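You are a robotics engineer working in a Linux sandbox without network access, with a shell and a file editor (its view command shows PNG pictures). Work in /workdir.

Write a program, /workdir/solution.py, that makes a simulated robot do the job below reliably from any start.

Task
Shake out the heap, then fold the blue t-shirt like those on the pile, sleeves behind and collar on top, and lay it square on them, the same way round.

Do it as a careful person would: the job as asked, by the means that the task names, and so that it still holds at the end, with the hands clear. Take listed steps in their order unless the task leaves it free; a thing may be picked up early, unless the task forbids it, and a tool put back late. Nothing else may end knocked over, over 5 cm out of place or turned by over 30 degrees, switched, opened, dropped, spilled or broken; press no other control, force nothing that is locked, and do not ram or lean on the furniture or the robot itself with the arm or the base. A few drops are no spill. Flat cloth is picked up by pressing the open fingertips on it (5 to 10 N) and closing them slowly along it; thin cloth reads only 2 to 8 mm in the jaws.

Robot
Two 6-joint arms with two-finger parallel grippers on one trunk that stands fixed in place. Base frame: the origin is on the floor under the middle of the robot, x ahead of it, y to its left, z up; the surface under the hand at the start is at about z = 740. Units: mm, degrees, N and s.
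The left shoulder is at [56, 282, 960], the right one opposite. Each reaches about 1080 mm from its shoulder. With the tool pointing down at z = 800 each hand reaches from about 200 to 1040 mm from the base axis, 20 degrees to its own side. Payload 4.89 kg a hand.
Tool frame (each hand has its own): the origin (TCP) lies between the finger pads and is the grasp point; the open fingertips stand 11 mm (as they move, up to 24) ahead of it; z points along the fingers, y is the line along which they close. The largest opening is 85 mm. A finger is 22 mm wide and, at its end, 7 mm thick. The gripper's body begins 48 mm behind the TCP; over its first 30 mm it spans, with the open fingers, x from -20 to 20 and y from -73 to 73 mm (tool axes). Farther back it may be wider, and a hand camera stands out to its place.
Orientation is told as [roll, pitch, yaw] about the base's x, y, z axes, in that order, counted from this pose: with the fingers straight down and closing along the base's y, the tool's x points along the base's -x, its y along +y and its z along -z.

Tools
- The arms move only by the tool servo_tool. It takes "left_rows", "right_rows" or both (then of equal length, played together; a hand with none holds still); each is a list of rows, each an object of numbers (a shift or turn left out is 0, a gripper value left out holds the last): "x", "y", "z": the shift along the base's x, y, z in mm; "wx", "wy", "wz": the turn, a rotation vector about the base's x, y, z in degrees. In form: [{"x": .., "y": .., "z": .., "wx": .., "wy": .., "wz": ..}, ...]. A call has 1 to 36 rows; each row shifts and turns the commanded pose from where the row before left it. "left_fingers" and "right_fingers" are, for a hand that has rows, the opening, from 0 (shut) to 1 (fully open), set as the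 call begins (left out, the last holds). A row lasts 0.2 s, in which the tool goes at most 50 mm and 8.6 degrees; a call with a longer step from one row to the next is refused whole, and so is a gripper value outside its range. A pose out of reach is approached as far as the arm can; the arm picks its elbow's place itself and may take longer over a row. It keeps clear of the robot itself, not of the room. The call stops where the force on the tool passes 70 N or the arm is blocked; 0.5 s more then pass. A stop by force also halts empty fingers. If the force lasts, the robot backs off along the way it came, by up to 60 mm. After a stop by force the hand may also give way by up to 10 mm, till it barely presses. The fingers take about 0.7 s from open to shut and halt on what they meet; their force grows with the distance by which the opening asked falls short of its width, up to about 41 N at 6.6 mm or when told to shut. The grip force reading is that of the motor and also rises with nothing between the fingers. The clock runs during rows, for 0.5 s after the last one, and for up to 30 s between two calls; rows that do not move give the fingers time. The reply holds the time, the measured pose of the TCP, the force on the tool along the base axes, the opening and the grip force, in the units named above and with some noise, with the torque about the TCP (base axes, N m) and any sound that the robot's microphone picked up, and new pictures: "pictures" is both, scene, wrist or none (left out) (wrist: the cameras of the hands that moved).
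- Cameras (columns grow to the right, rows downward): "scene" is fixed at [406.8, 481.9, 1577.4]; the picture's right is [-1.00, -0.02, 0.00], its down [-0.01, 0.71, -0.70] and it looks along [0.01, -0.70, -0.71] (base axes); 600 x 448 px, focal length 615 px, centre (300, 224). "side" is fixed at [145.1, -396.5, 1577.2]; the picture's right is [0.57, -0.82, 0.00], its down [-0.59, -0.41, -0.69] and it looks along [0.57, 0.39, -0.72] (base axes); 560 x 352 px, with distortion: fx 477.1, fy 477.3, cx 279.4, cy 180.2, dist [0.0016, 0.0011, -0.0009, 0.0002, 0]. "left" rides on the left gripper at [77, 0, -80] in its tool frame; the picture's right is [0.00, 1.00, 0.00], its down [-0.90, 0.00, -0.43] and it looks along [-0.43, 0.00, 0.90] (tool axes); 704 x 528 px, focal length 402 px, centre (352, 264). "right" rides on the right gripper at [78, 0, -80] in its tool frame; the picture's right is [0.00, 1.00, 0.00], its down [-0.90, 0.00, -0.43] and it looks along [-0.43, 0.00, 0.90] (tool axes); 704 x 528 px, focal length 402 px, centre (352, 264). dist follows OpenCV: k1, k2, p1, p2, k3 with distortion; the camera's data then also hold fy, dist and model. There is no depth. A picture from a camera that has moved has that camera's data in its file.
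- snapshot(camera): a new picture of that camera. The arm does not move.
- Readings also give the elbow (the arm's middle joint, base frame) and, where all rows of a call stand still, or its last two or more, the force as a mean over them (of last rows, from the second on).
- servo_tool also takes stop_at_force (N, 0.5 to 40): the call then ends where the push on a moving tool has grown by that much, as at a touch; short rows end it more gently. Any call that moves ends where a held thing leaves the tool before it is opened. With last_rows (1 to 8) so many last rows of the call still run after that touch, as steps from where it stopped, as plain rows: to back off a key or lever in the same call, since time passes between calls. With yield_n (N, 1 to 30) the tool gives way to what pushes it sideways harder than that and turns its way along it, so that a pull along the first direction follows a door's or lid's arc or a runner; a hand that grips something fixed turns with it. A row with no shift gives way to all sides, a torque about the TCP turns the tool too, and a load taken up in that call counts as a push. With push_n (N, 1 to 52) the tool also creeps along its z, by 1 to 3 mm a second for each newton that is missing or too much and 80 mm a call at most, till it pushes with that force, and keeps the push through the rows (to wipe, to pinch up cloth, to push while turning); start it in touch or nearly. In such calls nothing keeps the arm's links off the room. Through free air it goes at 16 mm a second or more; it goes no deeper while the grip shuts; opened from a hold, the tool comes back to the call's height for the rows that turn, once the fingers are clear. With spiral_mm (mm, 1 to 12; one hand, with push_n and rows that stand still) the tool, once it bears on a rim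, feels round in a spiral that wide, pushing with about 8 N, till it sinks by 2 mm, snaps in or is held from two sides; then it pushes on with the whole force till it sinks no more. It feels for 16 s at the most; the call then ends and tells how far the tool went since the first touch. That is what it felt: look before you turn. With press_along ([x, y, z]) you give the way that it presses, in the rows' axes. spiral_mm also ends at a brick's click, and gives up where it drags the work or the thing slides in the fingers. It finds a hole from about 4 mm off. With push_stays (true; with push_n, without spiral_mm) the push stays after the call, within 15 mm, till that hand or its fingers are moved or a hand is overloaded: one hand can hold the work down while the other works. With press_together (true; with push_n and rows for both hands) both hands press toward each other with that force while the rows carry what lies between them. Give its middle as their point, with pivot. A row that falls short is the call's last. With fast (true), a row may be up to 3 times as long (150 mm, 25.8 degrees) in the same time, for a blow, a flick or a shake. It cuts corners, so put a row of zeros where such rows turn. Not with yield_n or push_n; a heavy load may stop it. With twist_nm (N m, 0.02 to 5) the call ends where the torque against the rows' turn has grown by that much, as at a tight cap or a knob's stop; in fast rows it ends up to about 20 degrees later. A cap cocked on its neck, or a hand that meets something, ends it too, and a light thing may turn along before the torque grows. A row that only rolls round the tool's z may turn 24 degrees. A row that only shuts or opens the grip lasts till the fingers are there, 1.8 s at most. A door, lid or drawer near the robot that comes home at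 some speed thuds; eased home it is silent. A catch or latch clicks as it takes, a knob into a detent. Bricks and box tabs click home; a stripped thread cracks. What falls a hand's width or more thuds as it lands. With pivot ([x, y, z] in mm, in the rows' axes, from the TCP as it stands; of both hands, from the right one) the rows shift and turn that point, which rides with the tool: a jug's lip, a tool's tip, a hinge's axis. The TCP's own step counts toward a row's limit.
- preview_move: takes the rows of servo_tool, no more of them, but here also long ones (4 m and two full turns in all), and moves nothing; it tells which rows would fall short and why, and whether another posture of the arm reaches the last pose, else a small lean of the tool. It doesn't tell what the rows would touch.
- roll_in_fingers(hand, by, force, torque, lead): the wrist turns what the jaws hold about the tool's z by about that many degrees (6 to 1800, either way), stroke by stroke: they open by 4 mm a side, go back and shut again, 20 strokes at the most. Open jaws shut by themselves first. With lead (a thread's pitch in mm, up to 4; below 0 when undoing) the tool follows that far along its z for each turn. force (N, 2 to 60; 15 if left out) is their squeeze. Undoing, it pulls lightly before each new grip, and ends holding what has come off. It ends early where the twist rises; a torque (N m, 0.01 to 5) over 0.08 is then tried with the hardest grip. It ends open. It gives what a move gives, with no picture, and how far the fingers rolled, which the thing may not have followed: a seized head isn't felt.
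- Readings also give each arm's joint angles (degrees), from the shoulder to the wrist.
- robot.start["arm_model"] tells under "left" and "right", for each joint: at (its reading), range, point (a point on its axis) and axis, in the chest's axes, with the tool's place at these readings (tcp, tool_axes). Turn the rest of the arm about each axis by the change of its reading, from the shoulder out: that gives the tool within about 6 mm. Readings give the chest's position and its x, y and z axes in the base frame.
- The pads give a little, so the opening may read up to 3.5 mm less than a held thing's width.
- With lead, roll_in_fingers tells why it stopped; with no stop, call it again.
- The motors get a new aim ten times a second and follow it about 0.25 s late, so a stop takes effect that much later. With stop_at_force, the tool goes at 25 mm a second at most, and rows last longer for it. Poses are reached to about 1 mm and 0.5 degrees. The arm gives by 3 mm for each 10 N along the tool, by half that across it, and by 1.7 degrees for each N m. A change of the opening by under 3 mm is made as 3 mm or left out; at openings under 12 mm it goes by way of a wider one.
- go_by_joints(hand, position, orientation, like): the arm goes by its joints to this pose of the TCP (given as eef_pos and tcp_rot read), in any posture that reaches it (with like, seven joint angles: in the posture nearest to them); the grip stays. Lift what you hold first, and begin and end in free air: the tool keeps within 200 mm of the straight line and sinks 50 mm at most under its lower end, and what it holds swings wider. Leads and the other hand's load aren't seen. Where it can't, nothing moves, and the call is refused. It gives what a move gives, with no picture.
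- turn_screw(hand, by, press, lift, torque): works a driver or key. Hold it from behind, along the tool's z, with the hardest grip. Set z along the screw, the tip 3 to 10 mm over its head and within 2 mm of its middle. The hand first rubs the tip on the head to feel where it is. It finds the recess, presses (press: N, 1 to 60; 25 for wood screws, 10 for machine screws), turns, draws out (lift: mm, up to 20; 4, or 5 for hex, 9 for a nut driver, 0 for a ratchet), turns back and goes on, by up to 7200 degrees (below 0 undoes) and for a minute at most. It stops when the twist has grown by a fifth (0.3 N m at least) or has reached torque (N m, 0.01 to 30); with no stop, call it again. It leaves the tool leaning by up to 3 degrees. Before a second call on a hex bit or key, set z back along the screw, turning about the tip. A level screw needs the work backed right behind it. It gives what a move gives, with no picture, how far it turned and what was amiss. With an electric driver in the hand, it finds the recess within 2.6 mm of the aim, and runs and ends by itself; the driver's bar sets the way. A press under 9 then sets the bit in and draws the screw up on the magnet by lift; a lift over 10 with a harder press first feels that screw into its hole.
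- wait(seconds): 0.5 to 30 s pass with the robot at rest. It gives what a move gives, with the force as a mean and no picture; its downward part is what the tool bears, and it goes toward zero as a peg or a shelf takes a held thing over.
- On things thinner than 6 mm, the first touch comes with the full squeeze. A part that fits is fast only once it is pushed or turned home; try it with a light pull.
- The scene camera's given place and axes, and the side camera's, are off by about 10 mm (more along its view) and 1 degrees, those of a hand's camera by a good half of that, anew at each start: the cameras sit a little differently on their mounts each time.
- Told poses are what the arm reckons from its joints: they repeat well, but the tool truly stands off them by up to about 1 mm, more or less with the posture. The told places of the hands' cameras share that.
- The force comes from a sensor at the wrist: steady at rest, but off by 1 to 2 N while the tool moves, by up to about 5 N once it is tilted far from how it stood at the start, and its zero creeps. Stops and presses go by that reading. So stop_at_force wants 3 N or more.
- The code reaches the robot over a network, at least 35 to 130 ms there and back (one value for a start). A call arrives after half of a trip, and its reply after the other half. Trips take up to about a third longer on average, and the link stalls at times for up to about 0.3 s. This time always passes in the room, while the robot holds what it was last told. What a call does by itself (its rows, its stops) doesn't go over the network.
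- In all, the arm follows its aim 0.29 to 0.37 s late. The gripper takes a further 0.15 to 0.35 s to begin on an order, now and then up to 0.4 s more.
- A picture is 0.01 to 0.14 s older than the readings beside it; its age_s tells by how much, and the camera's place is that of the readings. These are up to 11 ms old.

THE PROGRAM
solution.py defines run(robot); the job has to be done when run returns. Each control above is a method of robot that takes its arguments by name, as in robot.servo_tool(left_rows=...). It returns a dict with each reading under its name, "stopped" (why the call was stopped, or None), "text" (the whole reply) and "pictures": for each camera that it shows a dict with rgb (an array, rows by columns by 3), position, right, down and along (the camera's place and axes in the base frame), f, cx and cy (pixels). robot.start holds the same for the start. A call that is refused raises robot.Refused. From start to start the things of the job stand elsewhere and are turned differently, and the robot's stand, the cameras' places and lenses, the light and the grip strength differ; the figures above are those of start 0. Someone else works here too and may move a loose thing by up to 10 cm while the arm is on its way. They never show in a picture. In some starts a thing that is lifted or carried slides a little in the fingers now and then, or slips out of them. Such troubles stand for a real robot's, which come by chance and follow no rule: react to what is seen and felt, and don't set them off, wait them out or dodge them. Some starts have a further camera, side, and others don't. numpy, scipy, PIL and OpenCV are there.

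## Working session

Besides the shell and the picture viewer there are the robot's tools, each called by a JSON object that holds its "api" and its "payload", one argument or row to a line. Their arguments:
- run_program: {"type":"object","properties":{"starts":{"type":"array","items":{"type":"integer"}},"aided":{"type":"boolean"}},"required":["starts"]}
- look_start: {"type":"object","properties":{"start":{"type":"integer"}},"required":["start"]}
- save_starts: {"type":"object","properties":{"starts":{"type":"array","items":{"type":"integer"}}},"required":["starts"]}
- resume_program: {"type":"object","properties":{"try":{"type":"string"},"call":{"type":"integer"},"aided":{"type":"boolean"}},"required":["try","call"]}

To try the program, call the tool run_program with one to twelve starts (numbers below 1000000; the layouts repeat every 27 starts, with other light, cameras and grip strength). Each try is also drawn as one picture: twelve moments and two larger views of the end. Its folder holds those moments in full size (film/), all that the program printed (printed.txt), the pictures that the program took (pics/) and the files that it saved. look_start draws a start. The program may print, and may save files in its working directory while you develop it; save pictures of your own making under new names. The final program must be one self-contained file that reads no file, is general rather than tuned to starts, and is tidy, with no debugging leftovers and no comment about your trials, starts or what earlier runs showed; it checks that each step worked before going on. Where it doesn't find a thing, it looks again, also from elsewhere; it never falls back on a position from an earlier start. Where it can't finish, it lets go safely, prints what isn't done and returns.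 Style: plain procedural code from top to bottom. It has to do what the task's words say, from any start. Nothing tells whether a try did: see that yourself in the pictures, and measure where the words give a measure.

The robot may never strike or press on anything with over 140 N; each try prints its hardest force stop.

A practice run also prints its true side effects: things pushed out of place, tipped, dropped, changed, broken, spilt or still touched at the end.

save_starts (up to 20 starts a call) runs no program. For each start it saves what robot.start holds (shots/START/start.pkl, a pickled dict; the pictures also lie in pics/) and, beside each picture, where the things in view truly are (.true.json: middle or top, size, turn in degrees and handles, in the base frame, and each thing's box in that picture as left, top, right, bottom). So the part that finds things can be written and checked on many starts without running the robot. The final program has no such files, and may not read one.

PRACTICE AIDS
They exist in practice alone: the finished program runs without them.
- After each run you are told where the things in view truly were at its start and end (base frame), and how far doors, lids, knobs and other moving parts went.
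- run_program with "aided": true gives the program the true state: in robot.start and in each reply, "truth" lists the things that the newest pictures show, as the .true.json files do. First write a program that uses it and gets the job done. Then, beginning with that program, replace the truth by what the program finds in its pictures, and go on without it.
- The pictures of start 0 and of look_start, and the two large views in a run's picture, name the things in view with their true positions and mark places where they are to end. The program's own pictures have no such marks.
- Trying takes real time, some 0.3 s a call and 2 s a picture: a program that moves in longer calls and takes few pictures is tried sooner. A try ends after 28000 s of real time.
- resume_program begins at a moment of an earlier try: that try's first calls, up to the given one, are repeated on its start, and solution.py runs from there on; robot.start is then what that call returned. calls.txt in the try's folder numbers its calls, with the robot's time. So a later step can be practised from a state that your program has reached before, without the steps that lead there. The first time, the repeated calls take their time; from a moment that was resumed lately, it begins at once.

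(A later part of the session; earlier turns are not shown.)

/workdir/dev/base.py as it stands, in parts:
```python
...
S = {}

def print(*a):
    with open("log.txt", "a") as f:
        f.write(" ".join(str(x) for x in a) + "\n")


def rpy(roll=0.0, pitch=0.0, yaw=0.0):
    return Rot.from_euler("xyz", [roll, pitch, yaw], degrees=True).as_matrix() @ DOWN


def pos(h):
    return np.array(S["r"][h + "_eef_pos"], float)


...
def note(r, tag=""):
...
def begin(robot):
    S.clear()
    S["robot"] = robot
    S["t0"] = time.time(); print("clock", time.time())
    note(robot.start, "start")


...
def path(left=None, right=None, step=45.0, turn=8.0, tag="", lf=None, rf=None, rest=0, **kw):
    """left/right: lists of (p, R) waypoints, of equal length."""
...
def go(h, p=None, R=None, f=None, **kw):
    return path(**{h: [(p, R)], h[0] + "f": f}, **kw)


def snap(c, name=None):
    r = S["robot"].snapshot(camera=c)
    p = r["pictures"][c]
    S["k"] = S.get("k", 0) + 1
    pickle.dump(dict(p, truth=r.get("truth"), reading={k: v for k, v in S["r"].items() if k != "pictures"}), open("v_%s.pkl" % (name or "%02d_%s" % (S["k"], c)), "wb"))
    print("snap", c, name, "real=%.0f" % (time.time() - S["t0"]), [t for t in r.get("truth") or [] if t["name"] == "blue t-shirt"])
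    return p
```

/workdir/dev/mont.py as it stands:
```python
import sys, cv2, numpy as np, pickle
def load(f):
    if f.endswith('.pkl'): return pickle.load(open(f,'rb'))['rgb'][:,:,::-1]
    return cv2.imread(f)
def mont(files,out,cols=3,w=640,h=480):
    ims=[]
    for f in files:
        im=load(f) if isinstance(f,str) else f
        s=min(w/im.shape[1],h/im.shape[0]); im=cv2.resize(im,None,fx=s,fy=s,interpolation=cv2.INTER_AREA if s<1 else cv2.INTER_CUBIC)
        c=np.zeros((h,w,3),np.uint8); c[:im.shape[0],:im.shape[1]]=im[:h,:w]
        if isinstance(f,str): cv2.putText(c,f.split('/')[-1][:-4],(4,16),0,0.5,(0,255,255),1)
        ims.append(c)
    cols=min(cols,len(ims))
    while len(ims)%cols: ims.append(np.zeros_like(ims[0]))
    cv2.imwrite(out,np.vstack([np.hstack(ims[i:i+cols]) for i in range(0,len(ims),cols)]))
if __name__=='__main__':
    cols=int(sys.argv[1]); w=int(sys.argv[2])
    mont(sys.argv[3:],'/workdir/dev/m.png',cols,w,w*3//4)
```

View /workdir/dev/m.png

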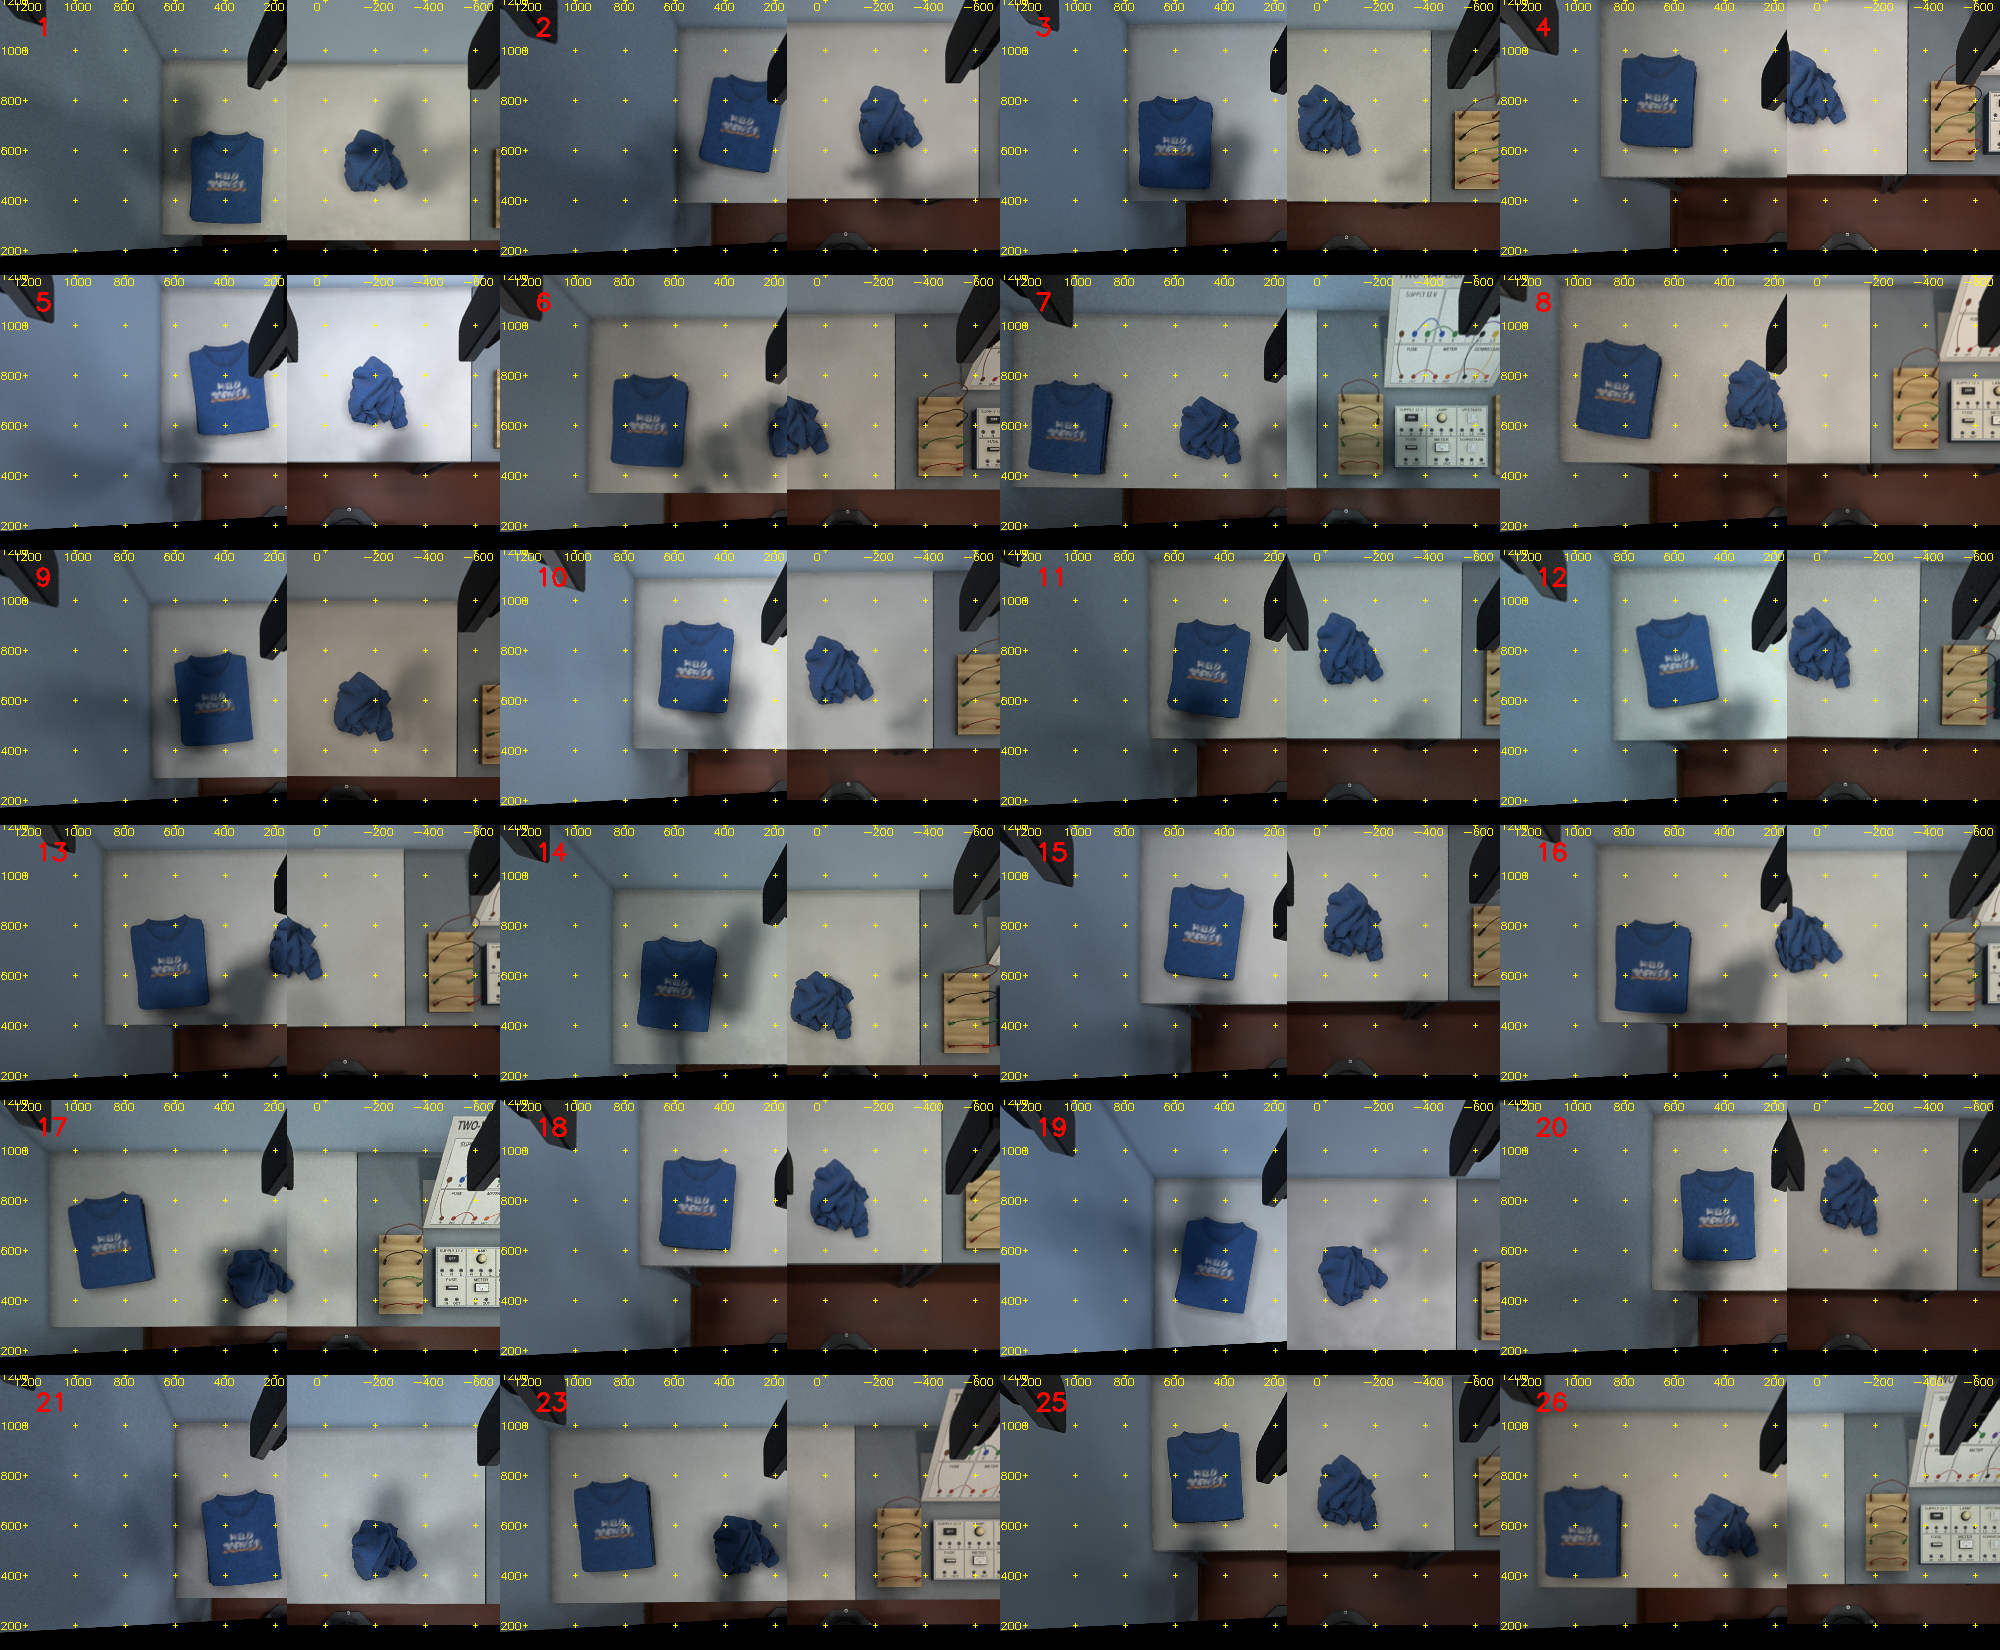

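```bash
cd /workdir; cat >> dev/base.py <<'E'


MIRROR = np.diag([1.0, -1.0, 1.0])


def ik(h, p, R):
    p = np.array(p, float)
    if h == "right":
        p, R = MIRROR @ p, MIRROR @ R @ MIRROR
    zt = R[:, 2]
    W = p - 242 * zt - [60, 420, 960]
    rr = W[0] ** 2 + W[1] ** 2 - 134 ** 2
    if rr < 1:
        return None
    r = np.sqrt(rr)
    phi = np.arctan2(W[1], W[0]) + np.arctan2(134, r)
    u = np.array([np.cos(phi), np.sin(phi), 0]); v = np.array([-u[1], u[0], 0])
    a = np.cross(zt, v); a /= np.linalg.norm(a)
    r1, z1 = r - 100 * (a @ u), W[2] - 100 * a[2]
    D = np.hypot(r1, z1)
    c = np.clip((D * D - 425 ** 2 - 392 ** 2) / (2 * 425 * 392), -1, 1)
    q4 = np.arccos(c)
    q2 = np.arctan2(r1, z1) - np.arctan2(392 * np.sin(q4), 425 + 392 * np.cos(q4))
    q5 = q2 + q4 + np.pi / 2 - np.arctan2(a @ u, a[2])
    q6 = np.arccos(np.clip(-zt @ v, -1, 1))
    q7 = np.arctan2(np.cross(a, -R[:, 0]) @ -zt, a @ -R[:, 0])
    return np.degrees([-phi, q2, 0, q4, q5, q6, q7]).round(1), round(D)


def truth():
    for t in S["r"].get("truth") or S.get("truth") or []:
        if t["name"] == "blue t-shirt":
            return t


def fingers(h, f, rest=0, **kw):
    return note(S["robot"].servo_tool(**{h + "_rows": [dict(x=0.0)] * (1 + rest), h + "_fingers": f}, **kw), "fingers")


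def pinch(h, xy, R, width=50, push=7, above=860, z0=790):
    go(h, [xy[0], xy[1], above], R, f=width / 85, tag="above")
    go(h, [xy[0], xy[1], z0], R, tag="down")
    go(h, [xy[0], xy[1], 745], R, stop_at_force=4, tag="touch")
    note(S["robot"].servo_tool(**{h + "_rows": [dict(x=0.0)] * 2}, push_n=push), "press")
    note(S["robot"].servo_tool(**{h + "_rows": [dict(x=0.0)] * 2, h + "_fingers": 0.0}, push_n=push), "shut")
E
cat > /tmp/t.py <<'E'
exec(open('/workdir/dev/base.py').read().replace('def print','def _print'))
print(ik('left',[399.6, 500.6, 1149.6],rpy(0.2,-45,-90.2)), [-55.0, -9.3, 0.0, 98.6, 50.0, 66.1, -153.9])
print(ik('right',[449.7, -89.7, 1149.8],rpy(0.4, 10.8, 0.1)),[22.8, 5.2, 0.0, 81.7, 77.1, 85.5, 22.3])
for p,R in [([650,-100,1720],rpy(0,-85,20)),([650,-100,1400],rpy(0,-50,20)),([700,-100,1750],rpy(0,-100,20))]: print(ik('right',p,R))
print(ik('left',[620,450,1250],rpy(0,-60,-80)))
print(ik('left',[350,350,1300],rpy(0,-55,-55)))
E
python3 /tmp/t.py
cat > dev/e3.py <<'E'
def run(robot):
    begin(robot)
    t = truth()
    c = np.array(t["own_corners"][2]); m = np.array(t["centre"])
    d = (m - c)[:2] / np.linalg.norm((m - c)[:2])
    yaw = np.degrees(np.arctan2(d[1], d[0])) - 90
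    go("left", [400, 350, 1200], rpy(0, -30, -50))
    pinch("right", c[:2] + 12 * d, rpy(0, 0, yaw), width=50, above=930, z0=800)
    snap("right")
    path(right=[([c[0], c[1], 1000], None), ([650, -100, 1400], rpy(0, -50, 20)), ([650, -100, 1740], rpy(0, -90, 20))], tag="lift")
    go("left", [350, 350, 1300], rpy(0, -55, -55))
    snap("left"); snap("scene")
    rows = []
    for i in range(3):
        rows += [dict(z=-120.0), dict(z=0.0), dict(z=120.0), dict(z=0.0)]
    note(robot.servo_tool(right_rows=rows, fast=True), "shake")
    note(robot.wait(seconds=1.0))
    snap("left"); snap("scene")
E
cat dev/base.py dev/e3.py > solution.py
```

```text
(array([ -55.1,   -9.3,    0. ,   98.6,   50. ,   66.1, -153.8]), 533) [-55.0, -9.3, 0.0, 98.6, 50.0, 66.1, -153.9]
(array([22.8,  5.2,  0. , 81.7, 77.1, 85.5, 22.4]), 619) [22.8, 5.2, 0.0, 81.7, 77.1, 85.5, 22.3]
(array([ 15.2,  17.1,   0. ,  28.2, 130.4,  85.2,  -0.4]), 792)
(array([ 15.8,   3.4,   0. ,  72.6, 125.9,  86.8,  -2.7]), 659)
(array([ 13.6,  27.5,   0. ,  18.5, 146. ,  83.7,   1.1]), 806)
(array([ -37.8,   12.7,    0. ,   68.6,   42.4,   40. , -136.5]), 675)
(array([ -70. ,  -38.1,    0. ,   96.1,   18.7,   47.8, -140.6]), 547)
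```

{"api": "run_program", "payload": {
  "starts": [10],
  "aided": true
}}

```text
start 10: the program ran to its end; ended at 29 s after 15 calls; force stops 0; side effects: work tee is still touched; picture: runs/007_start10/film.png
truly, at the start (base frame, mm): blue t-shirt middle [670.0, -36.0, 784.0], its own corners (two of the hem, then the upper outer ends) [[577.0, -50.0, 744.0], [680.0, -16.0, 742.0], [598.0, -169.0, 752.0], [598.0, 20.0, 741.0]], the middle of its top edge [783.0, -61.0, 744.0], 12% lying open
truly, at the end (base frame, mm): blue t-shirt middle [686.0, -83.0, 1344.0], its own corners (two of the hem, then the upper outer ends) [[643.0, -137.0, 986.0], [742.0, -105.0, 1209.0], [658.0, -98.0, 1742.0], [751.0, -70.0, 1077.0]], the middle of its top edge [652.0, -161.0, 1410.0], 6% lying open
```

```bash
cd /workdir; cat > dev/lg.py <<'E'
import sys,re
# compact log view
h=None
for l in open(sys.argv[1]+'/log.txt'):
    l=l.rstrip()
    if l.startswith('     truth') or l.startswith('snap'):
        m=re.search(r"'own_corners': (.*?\]\]).*'lies_open': ([\d.]+), 'neck': (.*?\])",l)
        if l.startswith('snap'): print('   ',l[:28], (m.group(1)+' open '+m.group(2)+' neck '+m.group(3)).replace('.0,',',').replace('.0]',']') if m else '')
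    elif re.match(r'     (left|right) ',l):
        side=l.split()[0]
        if len(sys.argv)>2 and side[0] in sys.argv[2]: print('  ',l.strip().rsplit('[',1)[0])
    elif re.match(r'\d+ ',l): print(l[:110].replace('stop: None',''))
    elif not re.match(r'(left|right|time|chest|stopped|clock)',l): print(l[:200])
E
python3 dev/lg.py runs/007_start10 r; python3 dev/mont.py 3 600 runs/007_start10/v_*.pkl
```

```text
1 start t=0.0 real=0 
   right [636.8, -236.1, 1064.2] [0.0, 0.0, 0.0] F [0.0, 0.0, 0.0] w 85.1 0.0 
2  t=2.3 real=1 
   right [636.8, -236.0, 1064.3] [0.0, -0.1, 0.0] F [0.7, 0.0, -0.4] w 85.1 0.0 
3 above t=3.9 real=2 
   right [603.6, -158.6, 929.4] [-0.2, 0.2, -28.3] F [0.4, 0.1, 0.0] w 50.4 0.0 
4 down t=5.2 real=4 
   right [603.7, -158.4, 800.2] [0.0, 0.0, -28.7] F [0.3, 0.0, 0.5] w 50.4 0.1 
5 touch t=7.7 real=16 stop: stopped in row 2 (right hand): the force on the tool changed by as much as was ask
   right [604.6, -158.0, 765.4] [0.3, -0.2, -28.2] F [0.5, -0.1, 1.8] w 50.4 0.1 
6 press t=8.8 real=21 
   right [604.4, -158.2, 764.7] [0.5, -0.3, -28.2] F [0.1, -0.1, 5.9] w 50.4 0.4 
7 shut t=14.8 real=53 
   right [604.7, -157.4, 767.9] [0.4, -0.4, -28.5] F [1.5, 0.7, 7.0] w 3.9 9.9 
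    snap right None real=55 [{'n [[576, -51, 744], [681, -21, 742], [605, -159, 758], [598, 20, 741]] open 0.12 neck [783, -64, 744]
8 lift t=20.7 real=87 
   right [648.8, -100.4, 1736.5] [-55.5, -89.7, 75.1] F [2.8, -1.0, -3.0] w 3.9 8.6 
9  t=22.3 real=94 
   right [649.0, -100.6, 1736.1] [-67.1, -89.7, 86.8] F [2.9, -1.1, -2.8] w 3.9 9.6 
    snap left None real=96 [{'na [[633, -128, 990], [744, -109, 1210], [658, -98, 1740], [758, -68, 1080]] open 0.07 neck [660, -166, 1413]
    snap scene None real=97 [{'n [[630, -130, 990], [742, -109, 1210], [658, -98, 1740], [756, -69, 1080]] open 0.07 neck [658, -165, 1413]
10 shake t=26.8 real=116 
   right [648.5, -100.7, 1736.6] [-64.3, -89.7, 84.0] F [3.1, -1.2, -3.1] w 3.9 8.7 
11  t=28.4 real=122 
   right [648.7, -100.7, 1736.6] [-66.2, -89.7, 85.9] F [3.4, -0.9, -3.1] w 3.9 9.3 
    snap left None real=123 [{'n [[642, -137, 987], [742, -105, 1209], [658, -98, 1742], [751, -70, 1077]] open 0.06 neck [652, -160, 1410]
    snap scene None real=124 [{' [[643, -137, 987], [742, -105, 1209], [658, -98, 1742], [751, -70, 1077]] open 0.06 neck [652, -160, 1410]
```

View /workdir/dev/m.png

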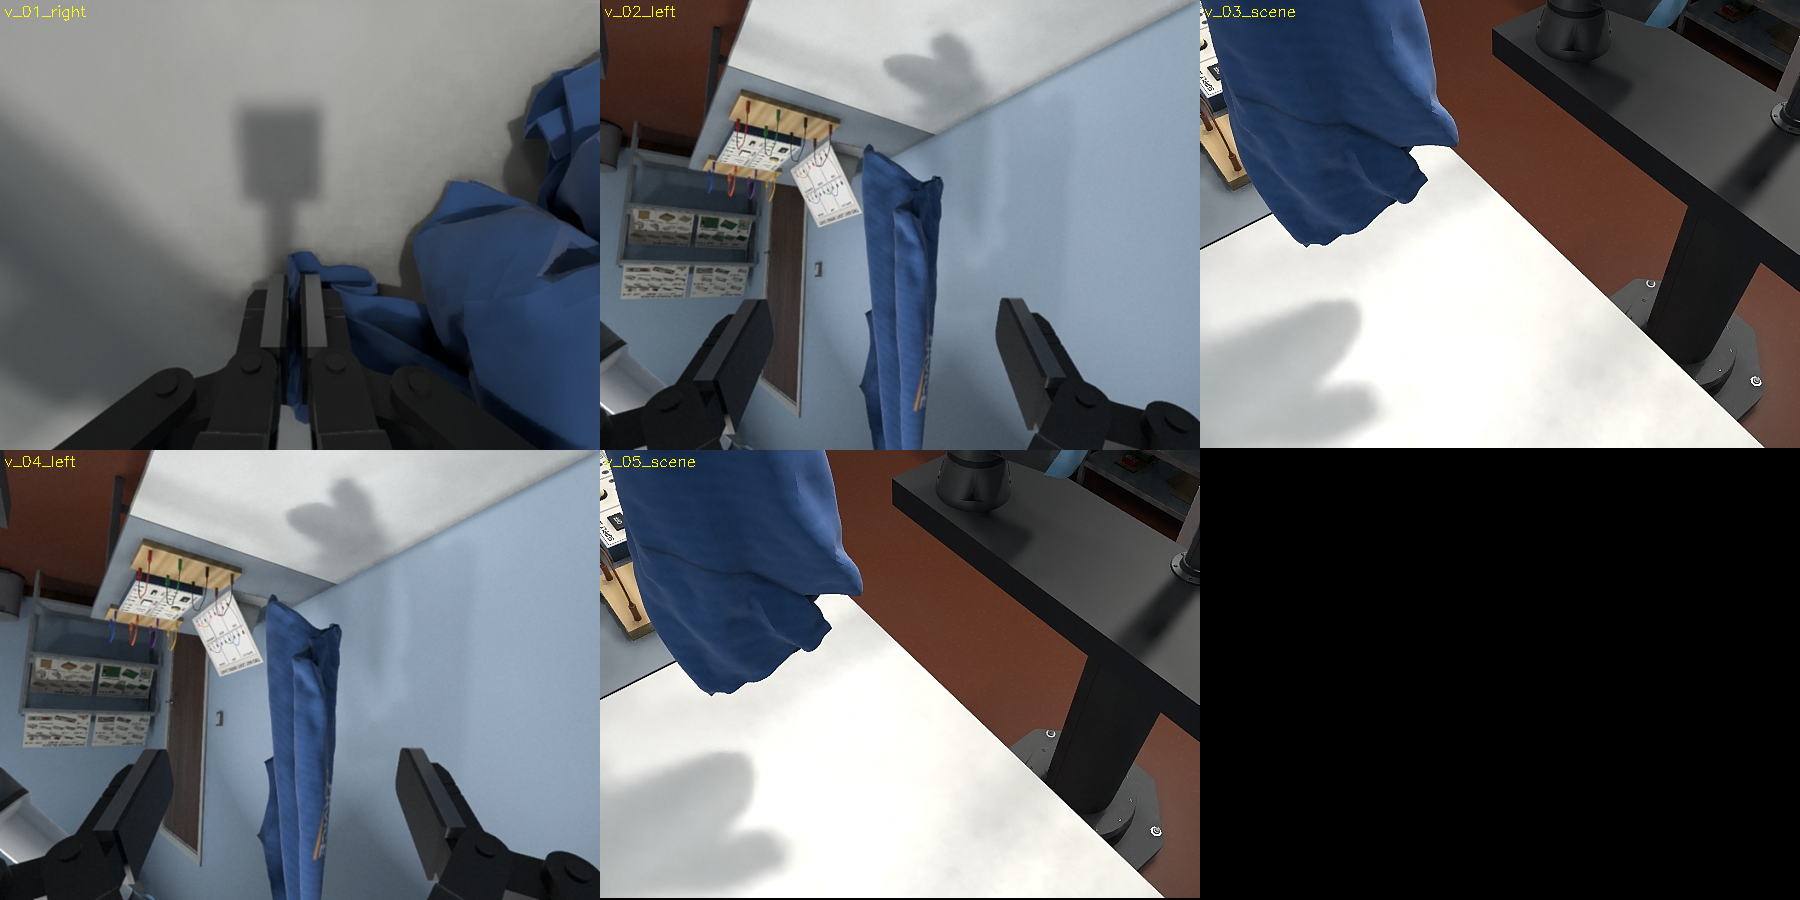

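```bash
cd /workdir; cat >> dev/base.py <<'E'


def see(c, name=None):
    r = S["robot"].snapshot(camera=c)
    S["truth"] = r.get("truth")
    S["r"].pop("truth", None)
    p = r["pictures"][c]
    S["k"] = S.get("k", 0) + 1
    pickle.dump(dict(p, truth=r.get("truth"), reading={k: v for k, v in S["r"].items() if k != "pictures"}), open("v_%s.pkl" % (name or "%02d_%s" % (S["k"], c)), "wb"))
    print("snap", c, name, "real=%.0f" % (time.time() - S["t0"]), [t for t in r.get("truth") or [] if t["name"] == "blue t-shirt"])
    return p


snap = see
E
cat > dev/e4.py <<'E'
def run(robot):
    begin(robot)
    path(right=[([680, 120, 1560], rpy(0, -75, 30)), ([680, 100, 1480], rpy(0, -70, 30)), ([680, -150, 1200], rpy(0, -40, 30))],
         left=[([400, 450, 1300], rpy(0, -20, -40))] * 3, tag="trail")
    go("left", [560, 200, 1150], rpy(0, 0, 0))
    snap("left"); snap("scene")
    t = truth()
    c = np.array(t["own_corners"][0]); m = pos("right")
    d = (m - c)[:2] / np.linalg.norm((m - c)[:2])
    yaw = np.degrees(np.arctan2(d[1], d[0])) + 90
    pinch("left", c[:2] + 15 * d, rpy(0, 0, yaw), width=50, above=860, z0=790)
    snap("left")
    path(left=[([c[0], c[1], 900], None), ([680, 250, 1300], rpy())], right=[(None, None), ([680, -400, 1300], rpy())], tag="lift")
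    snap("scene"); snap("side"); snap("left")
    path(left=[([680, 330, 1300], rpy())], right=[([680, -480, 1300], rpy())], tag="stretch", stop_at_force=4)
    snap("scene"); snap("side"); snap("left")
E
cat dev/base.py dev/e4.py > solution.py
```

```text
(no output)
```

{"api": "resume_program", "payload": {
  "try": "007_start10",
  "call": 13,
  "aided": true
}}

```text
start 10: the program ran to its end; ended at 54 s after 18 calls; force stops 0; side effects: work tee is still touched; picture: runs/008_start10/film.png
truly, at the start (base frame, mm): blue t-shirt middle [670.0, -36.0, 784.0], its own corners (two of the hem, then the upper outer ends) [[577.0, -50.0, 744.0], [680.0, -16.0, 742.0], [598.0, -169.0, 752.0], [598.0, 20.0, 741.0]], the middle of its top edge [783.0, -61.0, 744.0], 12% lying open
truly, at the end (base frame, mm): blue t-shirt middle [682.0, 16.0, 1221.0], its own corners (two of the hem, then the upper outer ends) [[684.0, 263.0, 1260.0], [690.0, 81.0, 1008.0], [684.0, -410.0, 1291.0], [708.0, 289.0, 1214.0]], the middle of its top edge [698.0, -66.0, 1139.0], 16% lying open
```

```bash
cd /workdir; d=$(ls -d runs/* | tail -1); echo $d; python3 dev/lg.py $d lr; python3 dev/mont.py 3 600 $d/v_*.pkl
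```

```text
runs/008_start10
1 start t=28.4 real=0 
   left [349.7, 350.0, 1300.1] [0.3, -54.9, -55.1] F [0.1, -0.7, 2.1] w 85.1 0.1 
   right [648.7, -100.6, 1736.4] [-66.2, -89.7, 85.9] F [3.4, -0.9, -3.1] w 3.9 8.7 
2 trail t=32.7 real=18 
   left [400.6, 449.8, 1300.5] [-0.1, -20.3, -39.9] F [0.1, 0.4, 0.8] w 85.1 0.0 
   right [680.9, -150.6, 1199.8] [0.3, -39.8, 30.1] F [1.6, 0.2, -1.6] w 3.9 8.7 
3  t=35.9 real=32 
   left [558.6, 201.2, 1150.1] [-0.1, -0.1, -0.2] F [0.3, 0.3, -0.7] w 85.1 0.1 
   right [680.7, -150.1, 1200.0] [0.3, -39.7, 30.1] F [1.2, -0.3, -1.2] w 3.9 8.6 
    snap left None real=33 [{'na [[701, 118, 742], [754, -15, 745], [690, -145, 1195], [760, 117, 741]] open 0.14 neck [718, -181, 832]
    snap scene None real=34 [{'n [[701, 118, 742], [754, -15, 745], [690, -145, 1195], [760, 117, 741]] open 0.14 neck [718, -181, 832]
4 above t=38.5 real=44 
   left [700.7, 102.8, 859.1] [-0.2, 0.5, -4.2] F [0.0, 0.3, -0.2] w 50.4 0.1 
   right [680.7, -150.3, 1200.1] [0.3, -39.7, 30.1] F [0.7, -0.2, -1.8] w 3.9 8.4 
5 down t=40.5 real=52 
   left [700.4, 101.9, 790.1] [0.1, 0.1, -4.2] F [-0.4, 0.7, 0.6] w 50.4 0.3 
   right [680.7, -150.2, 1200.1] [0.3, -39.7, 30.1] F [0.9, -0.2, -1.6] w 3.9 8.4 
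6 touch t=42.2 real=59 stop: stopped in row 2 (left hand): the force on the tool changed by as much as was ask
   left [700.3, 102.1, 777.4] [0.0, 0.1, -4.2] F [0.0, 0.6, 1.9] w 50.4 0.7 
   right [680.7, -150.2, 1200.0] [0.3, -39.7, 30.1] F [1.2, -0.4, -2.0] w 3.9 8.6 
7 press t=43.3 real=65 
   left [700.4, 102.0, 775.9] [0.0, 0.0, -4.2] F [-0.3, 1.0, 3.8] w 50.4 0.7 
   right [680.6, -150.2, 1200.1] [0.3, -39.7, 30.1] F [1.4, -0.2, -1.6] w 3.9 8.6 
8 shut t=47.7 real=98 
   left [700.7, 102.6, 779.2] [0.0, -0.4, -4.3] F [0.2, 1.3, 8.4] w 9.7 36.8 
   right [680.5, -150.2, 1200.1] [0.3, -39.7, 30.1] F [1.1, -0.1, -1.6] w 3.9 8.9 
    snap left None real=100 [{'n [[708, 112, 743], [752, -4, 746], [690, -145, 1195], [757, 127, 741]] open 0.14 neck [718, -173, 831]
9 lift t=51.2 real=132 
   left [678.1, 249.1, 1297.2] [-0.1, 0.0, -0.3] F [-0.1, -3.8, -1.4] w 8.7 33.3 
   right [678.6, -399.3, 1299.9] [0.2, -0.2, 0.0] F [0.0, 4.3, -0.4] w 4.4 11.3 
    snap scene None real=134 [{' [[685, 254, 1259], [702, 92, 1007], [684, -400, 1291], [705, 284, 1214]] open 0.17 neck [707, -63, 1124]
    snap side None real=136 [{'n [[685, 254, 1259], [703, 92, 1007], [684, -400, 1291], [704, 283, 1214]] open 0.17 neck [704, -63, 1125]
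    snap left None real=137 [{'n [[685, 254, 1259], [702, 92, 1007], [684, -400, 1291], [704, 283, 1214]] open 0.17 neck [704, -63, 1125]
10 stretch t=53.1 real=153 stop: stopped in row 1 (left hand): the force on the tool changed by as much as was
   left [677.5, 258.4, 1298.8] [-0.7, 0.2, -0.2] F [-0.3, -6.7, -1.5] w 8.7 33.2 
   right [678.7, -409.7, 1300.7] [0.9, 0.1, 0.3] F [0.4, 7.7, -0.7] w 3.2 42.9 
    snap scene None real=154 [{' [[684, 263, 1260], [703, 79, 1009], [684, -410, 1291], [710, 289, 1215]] open 0.16 neck [700, -67, 1139]
    snap side None real=156 [{'n [[684, 263, 1260], [696, 80, 1008], [684, -410, 1291], [707, 287, 1214]] open 0.16 neck [699, -67, 1139]
    snap left None real=158 [{'n [[684, 263, 1260], [693, 81, 1008], [684, -410, 1291], [708, 288, 1214]] open 0.16 neck [699, -66, 1139]
```

View /workdir/dev/m.png

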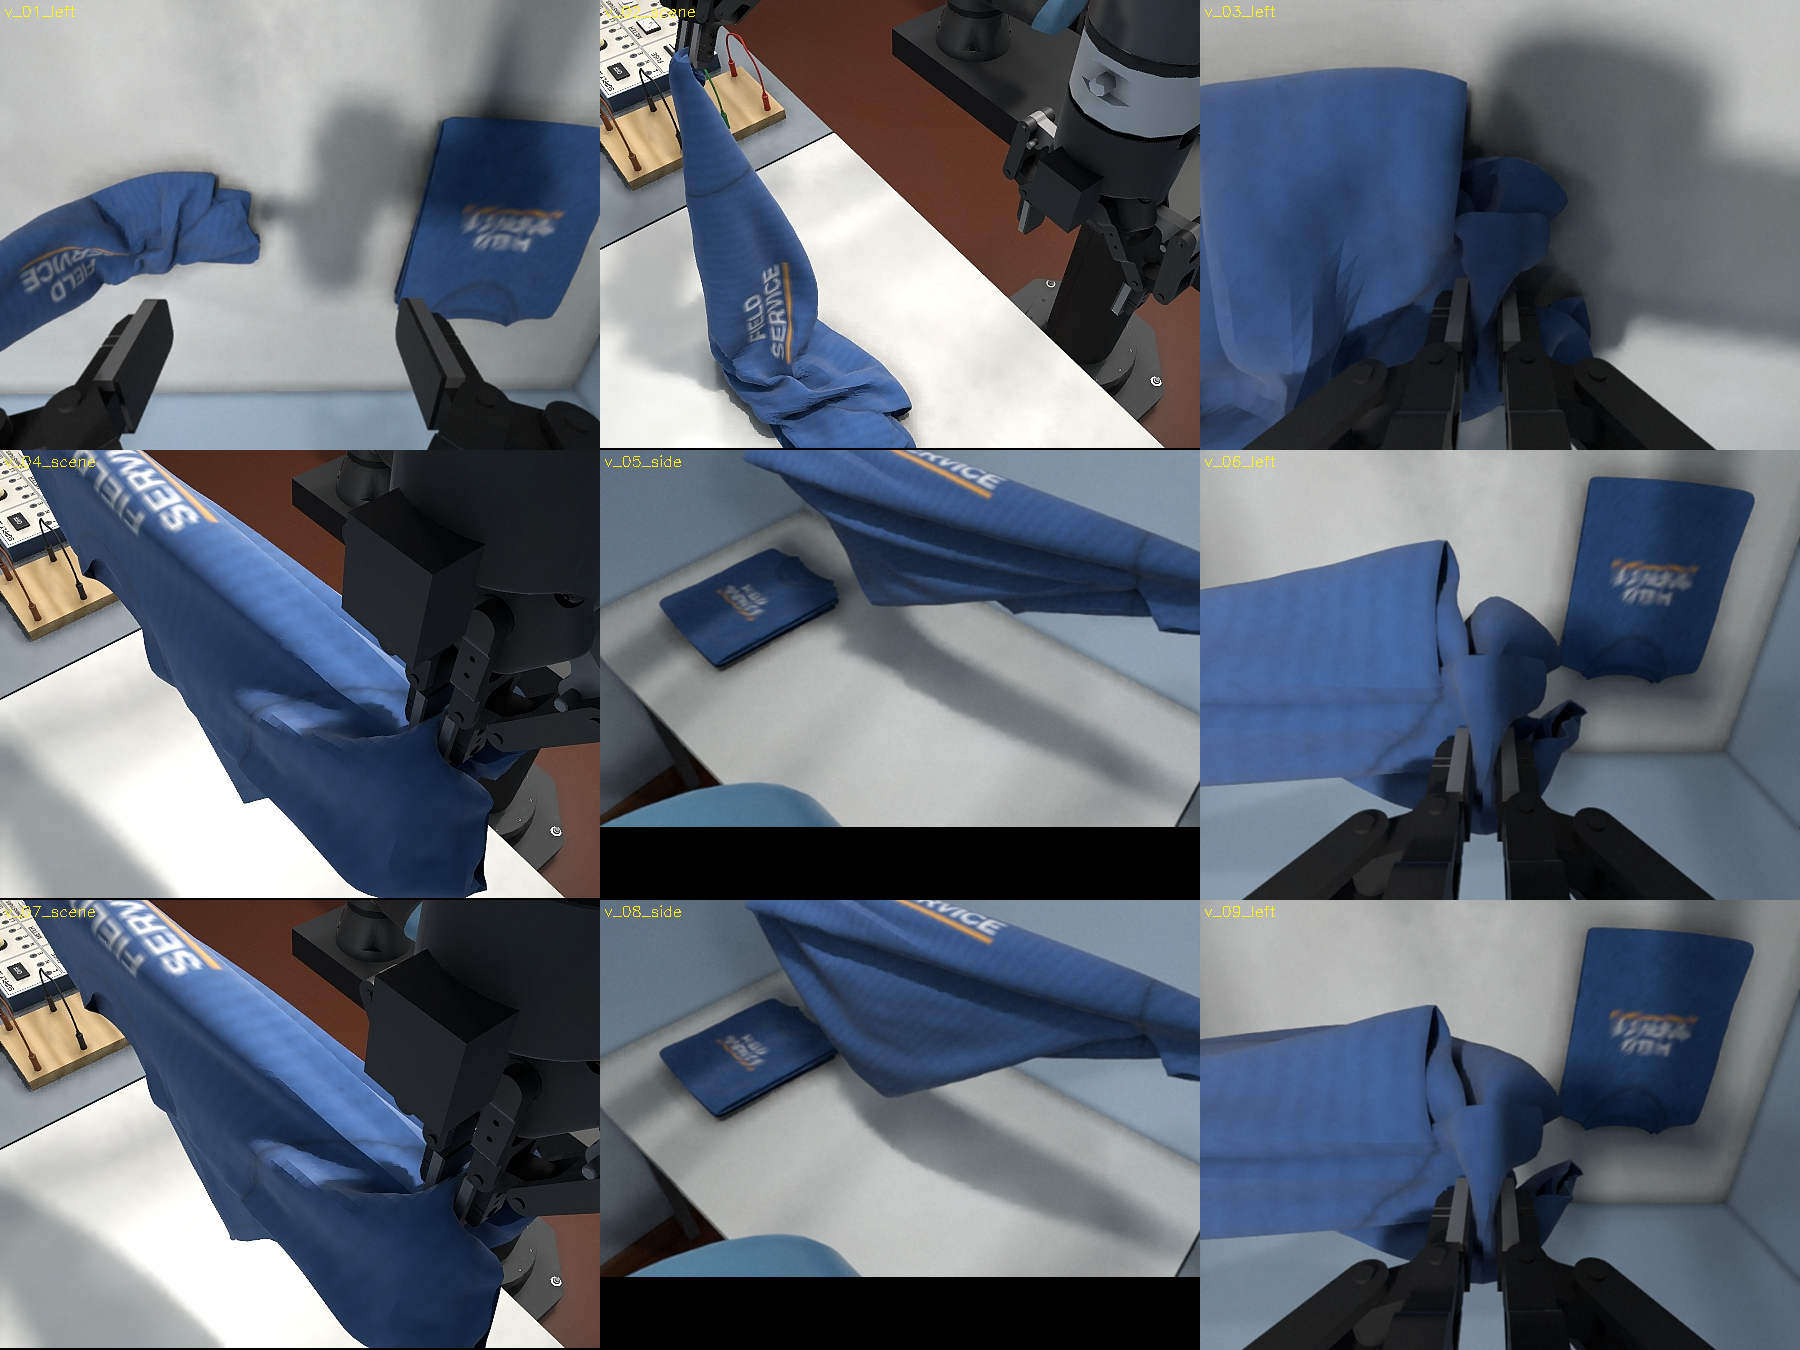

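```bash
cd /workdir; cat > dev/e5.py <<'E'
def run(robot):
    begin(robot)
    snap("left")
    c = np.array(truth()["own_corners"][0]) + [0, 0, 22]
    R = rpy(0, -80, -40)
    a = R[:, 2]
    go("left", c - 200 * a, R)
    snap("left")
    c = np.array(truth()["own_corners"][0]) + [0, 0, 22]
    go("left", c + 8 * a, R, step=35)
    fingers("left", 0.0)
    snap("left")
    path(left=[([660, 100, 1150], rpy(0, -50, -30)), ([760, 230, 1330], rpy(0, -20, -20))], right=[([660, -250, 1600], rpy(0, -60, 20)), ([760, -450, 1330], rpy(0, -20, 20))], tag="lift")
    path(left=[([760, 290, 1330], None)], right=[([760, -510, 1330], None)], tag="stretch", stop_at_force=3)
    snap("scene"); snap("side")
    L, Rr = pos("left"), pos("right")
    path(left=[([880, L[1] - 10, 1250], rpy(0, -30, -20)), ([880, L[1] - 10, 1130], None), ([480, L[1] - 10, 790], rpy(0, 0, 0))],
         right=[([880, -410, 1250], rpy(0, -30, 20)), ([880, -410, 1130], None), ([480, -410, 790], rpy(0, 0, 0))], tag="lay") if False else None
    sh = -400 - Rr[1]
    yl, yr = L[1] + sh - 8, -400
    path(left=[([880, yl, 1300], rpy(0, -30, -20)), ([880, yl, 1150], None), ([480, yl, 790], rpy(0, 0, 0))],
         right=[([880, yr, 1300], rpy(0, -30, 20)), ([880, yr, 1150], None), ([480, yr, 790], rpy(0, 0, 0))], tag="lay")
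    path(left=[(None, None)], right=[(None, None)], lf=0.6, rf=0.6, rest=1)
    path(left=[([480, yl, 900], None), ([480, 250, 1350], rpy(0, 5, 0))], right=[([480, yr, 900], None), ([480, -150, 1350], rpy(0, 5, 0))], lf=1.0, rf=1.0)
    snap("left"); snap("right")
E
cat dev/base.py dev/e5.py > solution.py
```

```text
(no output)
```

{"api": "resume_program", "payload": {
  "try": "007_start10",
  "call": 13,
  "aided": true
}}

```text
start 10: the program ran to its end; ended at 55 s after 15 calls; force stops 0; side effects: none; picture: runs/009_start10/film.png
truly, at the start (base frame, mm): blue t-shirt middle [670.0, -36.0, 784.0], its own corners (two of the hem, then the upper outer ends) [[577.0, -50.0, 744.0], [680.0, -16.0, 742.0], [598.0, -169.0, 752.0], [598.0, 20.0, 741.0]], the middle of its top edge [783.0, -61.0, 744.0], 12% lying open
truly, at the end (base frame, mm): blue t-shirt middle [609.0, -17.0, 745.0], its own corners (two of the hem, then the upper outer ends) [[461.0, 375.0, 742.0], [739.0, 64.0, 743.0], [479.0, -406.0, 756.0], [898.0, 148.0, 744.0]], the middle of its top edge [788.0, -206.0, 742.0], 66% lying open
```

```bash
cd /workdir; d=$(ls -d runs/* | tail -1); echo $d; python3 dev/lg.py $d lr; python3 dev/mont.py 4 480 $d/v_*.pkl
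```

```text
runs/009_start10
1 start t=28.4 real=0 
   left [349.7, 350.0, 1300.1] [0.3, -54.9, -55.1] F [0.1, -0.7, 2.1] w 85.1 0.1 
   right [648.7, -100.6, 1736.4] [-66.2, -89.7, 85.9] F [3.4, -0.9, -3.1] w 3.9 8.7 
    snap left None real=1 [{'nam [[642, -137, 987], [742, -105, 1209], [658, -98, 1742], [751, -70, 1077]] open 0.06 neck [652, -160, 1410]
2  t=31.6 real=12 
   left [490.9, -10.2, 1044.4] [0.9, -80.1, -40.8] F [-0.6, 0.3, 2.1] w 85.1 0.0 
   right [649.0, -100.4, 1736.3] [-68.6, -89.7, 88.2] F [2.5, -0.8, -2.9] w 3.9 8.6 
    snap left None real=14 [{'na [[639, -136, 986], [742, -104, 1208], [659, -98, 1742], [753, -68, 1077]] open 0.06 neck [654, -163, 1410]
3  t=33.7 real=22 
   left [645.5, -141.7, 1006.3] [-2.4, -80.0, -37.6] F [-0.2, -0.2, 1.7] w 85.1 0.1 
   right [649.2, -100.4, 1736.2] [-66.8, -89.7, 86.4] F [2.7, -0.7, -3.1] w 3.9 8.3 
4 fingers t=36.4 real=33 
   left [645.8, -141.4, 1006.0] [-2.6, -80.0, -37.4] F [0.2, 0.0, 1.7] w 2.8 42.9 
   right [649.2, -100.3, 1736.2] [-66.6, -89.7, 86.2] F [2.6, -0.4, -3.2] w 3.9 8.5 
    snap left None real=34 [{'na [[642, -138, 978], [742, -103, 1208], [659, -97, 1742], [751, -69, 1076]] open 0.06 neck [656, -163, 1410]
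5 lift t=40.4 real=62 
   left [760.1, 228.9, 1329.6] [0.0, -20.1, -20.4] F [0.7, -0.3, -0.2] w 2.8 42.9 
   right [759.9, -450.9, 1329.3] [0.4, -19.9, 19.8] F [0.9, 1.0, -0.8] w 3.9 8.9 
6 stretch t=43.3 real=80 stop: stopped in row 2 (left hand): the force on the tool changed by as much as was a
   left [759.1, 275.3, 1330.0] [-0.1, -20.2, -20.3] F [0.3, -1.7, -0.2] w 2.8 42.9 
   right [759.8, -495.3, 1330.8] [0.4, -19.8, 19.7] F [1.1, 2.0, -1.1] w 3.9 9.0 
    snap scene None real=81 [{'n [[735, 284, 1320], [779, -22, 1029], [768, -493, 1323], [791, 60, 897]] open 0.11 neck [780, -293, 1006]
    snap side None real=83 [{'na [[735, 284, 1320], [778, -21, 1029], [768, -493, 1323], [791, 60, 897]] open 0.12 neck [780, -292, 1006]
7 lay t=48.3 real=113 
   left [480.5, 362.4, 790.7] [-0.2, 0.0, -0.2] F [0.0, -2.3, -0.2] w 2.8 42.8 
   right [480.7, -400.0, 790.2] [0.1, -0.3, 0.1] F [0.8, 2.7, 0.0] w 3.9 8.6 
8  t=50.4 real=127 
   left [480.8, 362.7, 790.7] [-0.2, 0.0, 0.0] F [-0.1, 0.1, -0.1] w 50.8 0.1 
   right [480.3, -400.4, 789.1] [-0.1, 0.0, 0.2] F [0.4, 0.0, 0.1] w 50.8 0.0 
9  t=54.3 real=138 
   left [479.6, 250.3, 1349.8] [0.3, 4.8, 0.0] F [0.0, 0.5, -0.2] w 85.1 0.2 
   right [479.9, -150.7, 1349.9] [-0.1, 4.5, 0.2] F [0.6, 0.3, 0.3] w 84.9 0.0 
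    snap left None real=139 [{'n [[461, 375, 742], [739, 64, 743], [479, -406, 756], [898, 148, 744]] open 0.66 neck [788, -206, 742]
    snap right None real=140 [{' [[461, 375, 742], [739, 64, 743], [479, -406, 756], [898, 148, 744]] open 0.66 neck [788, -206, 742]
```

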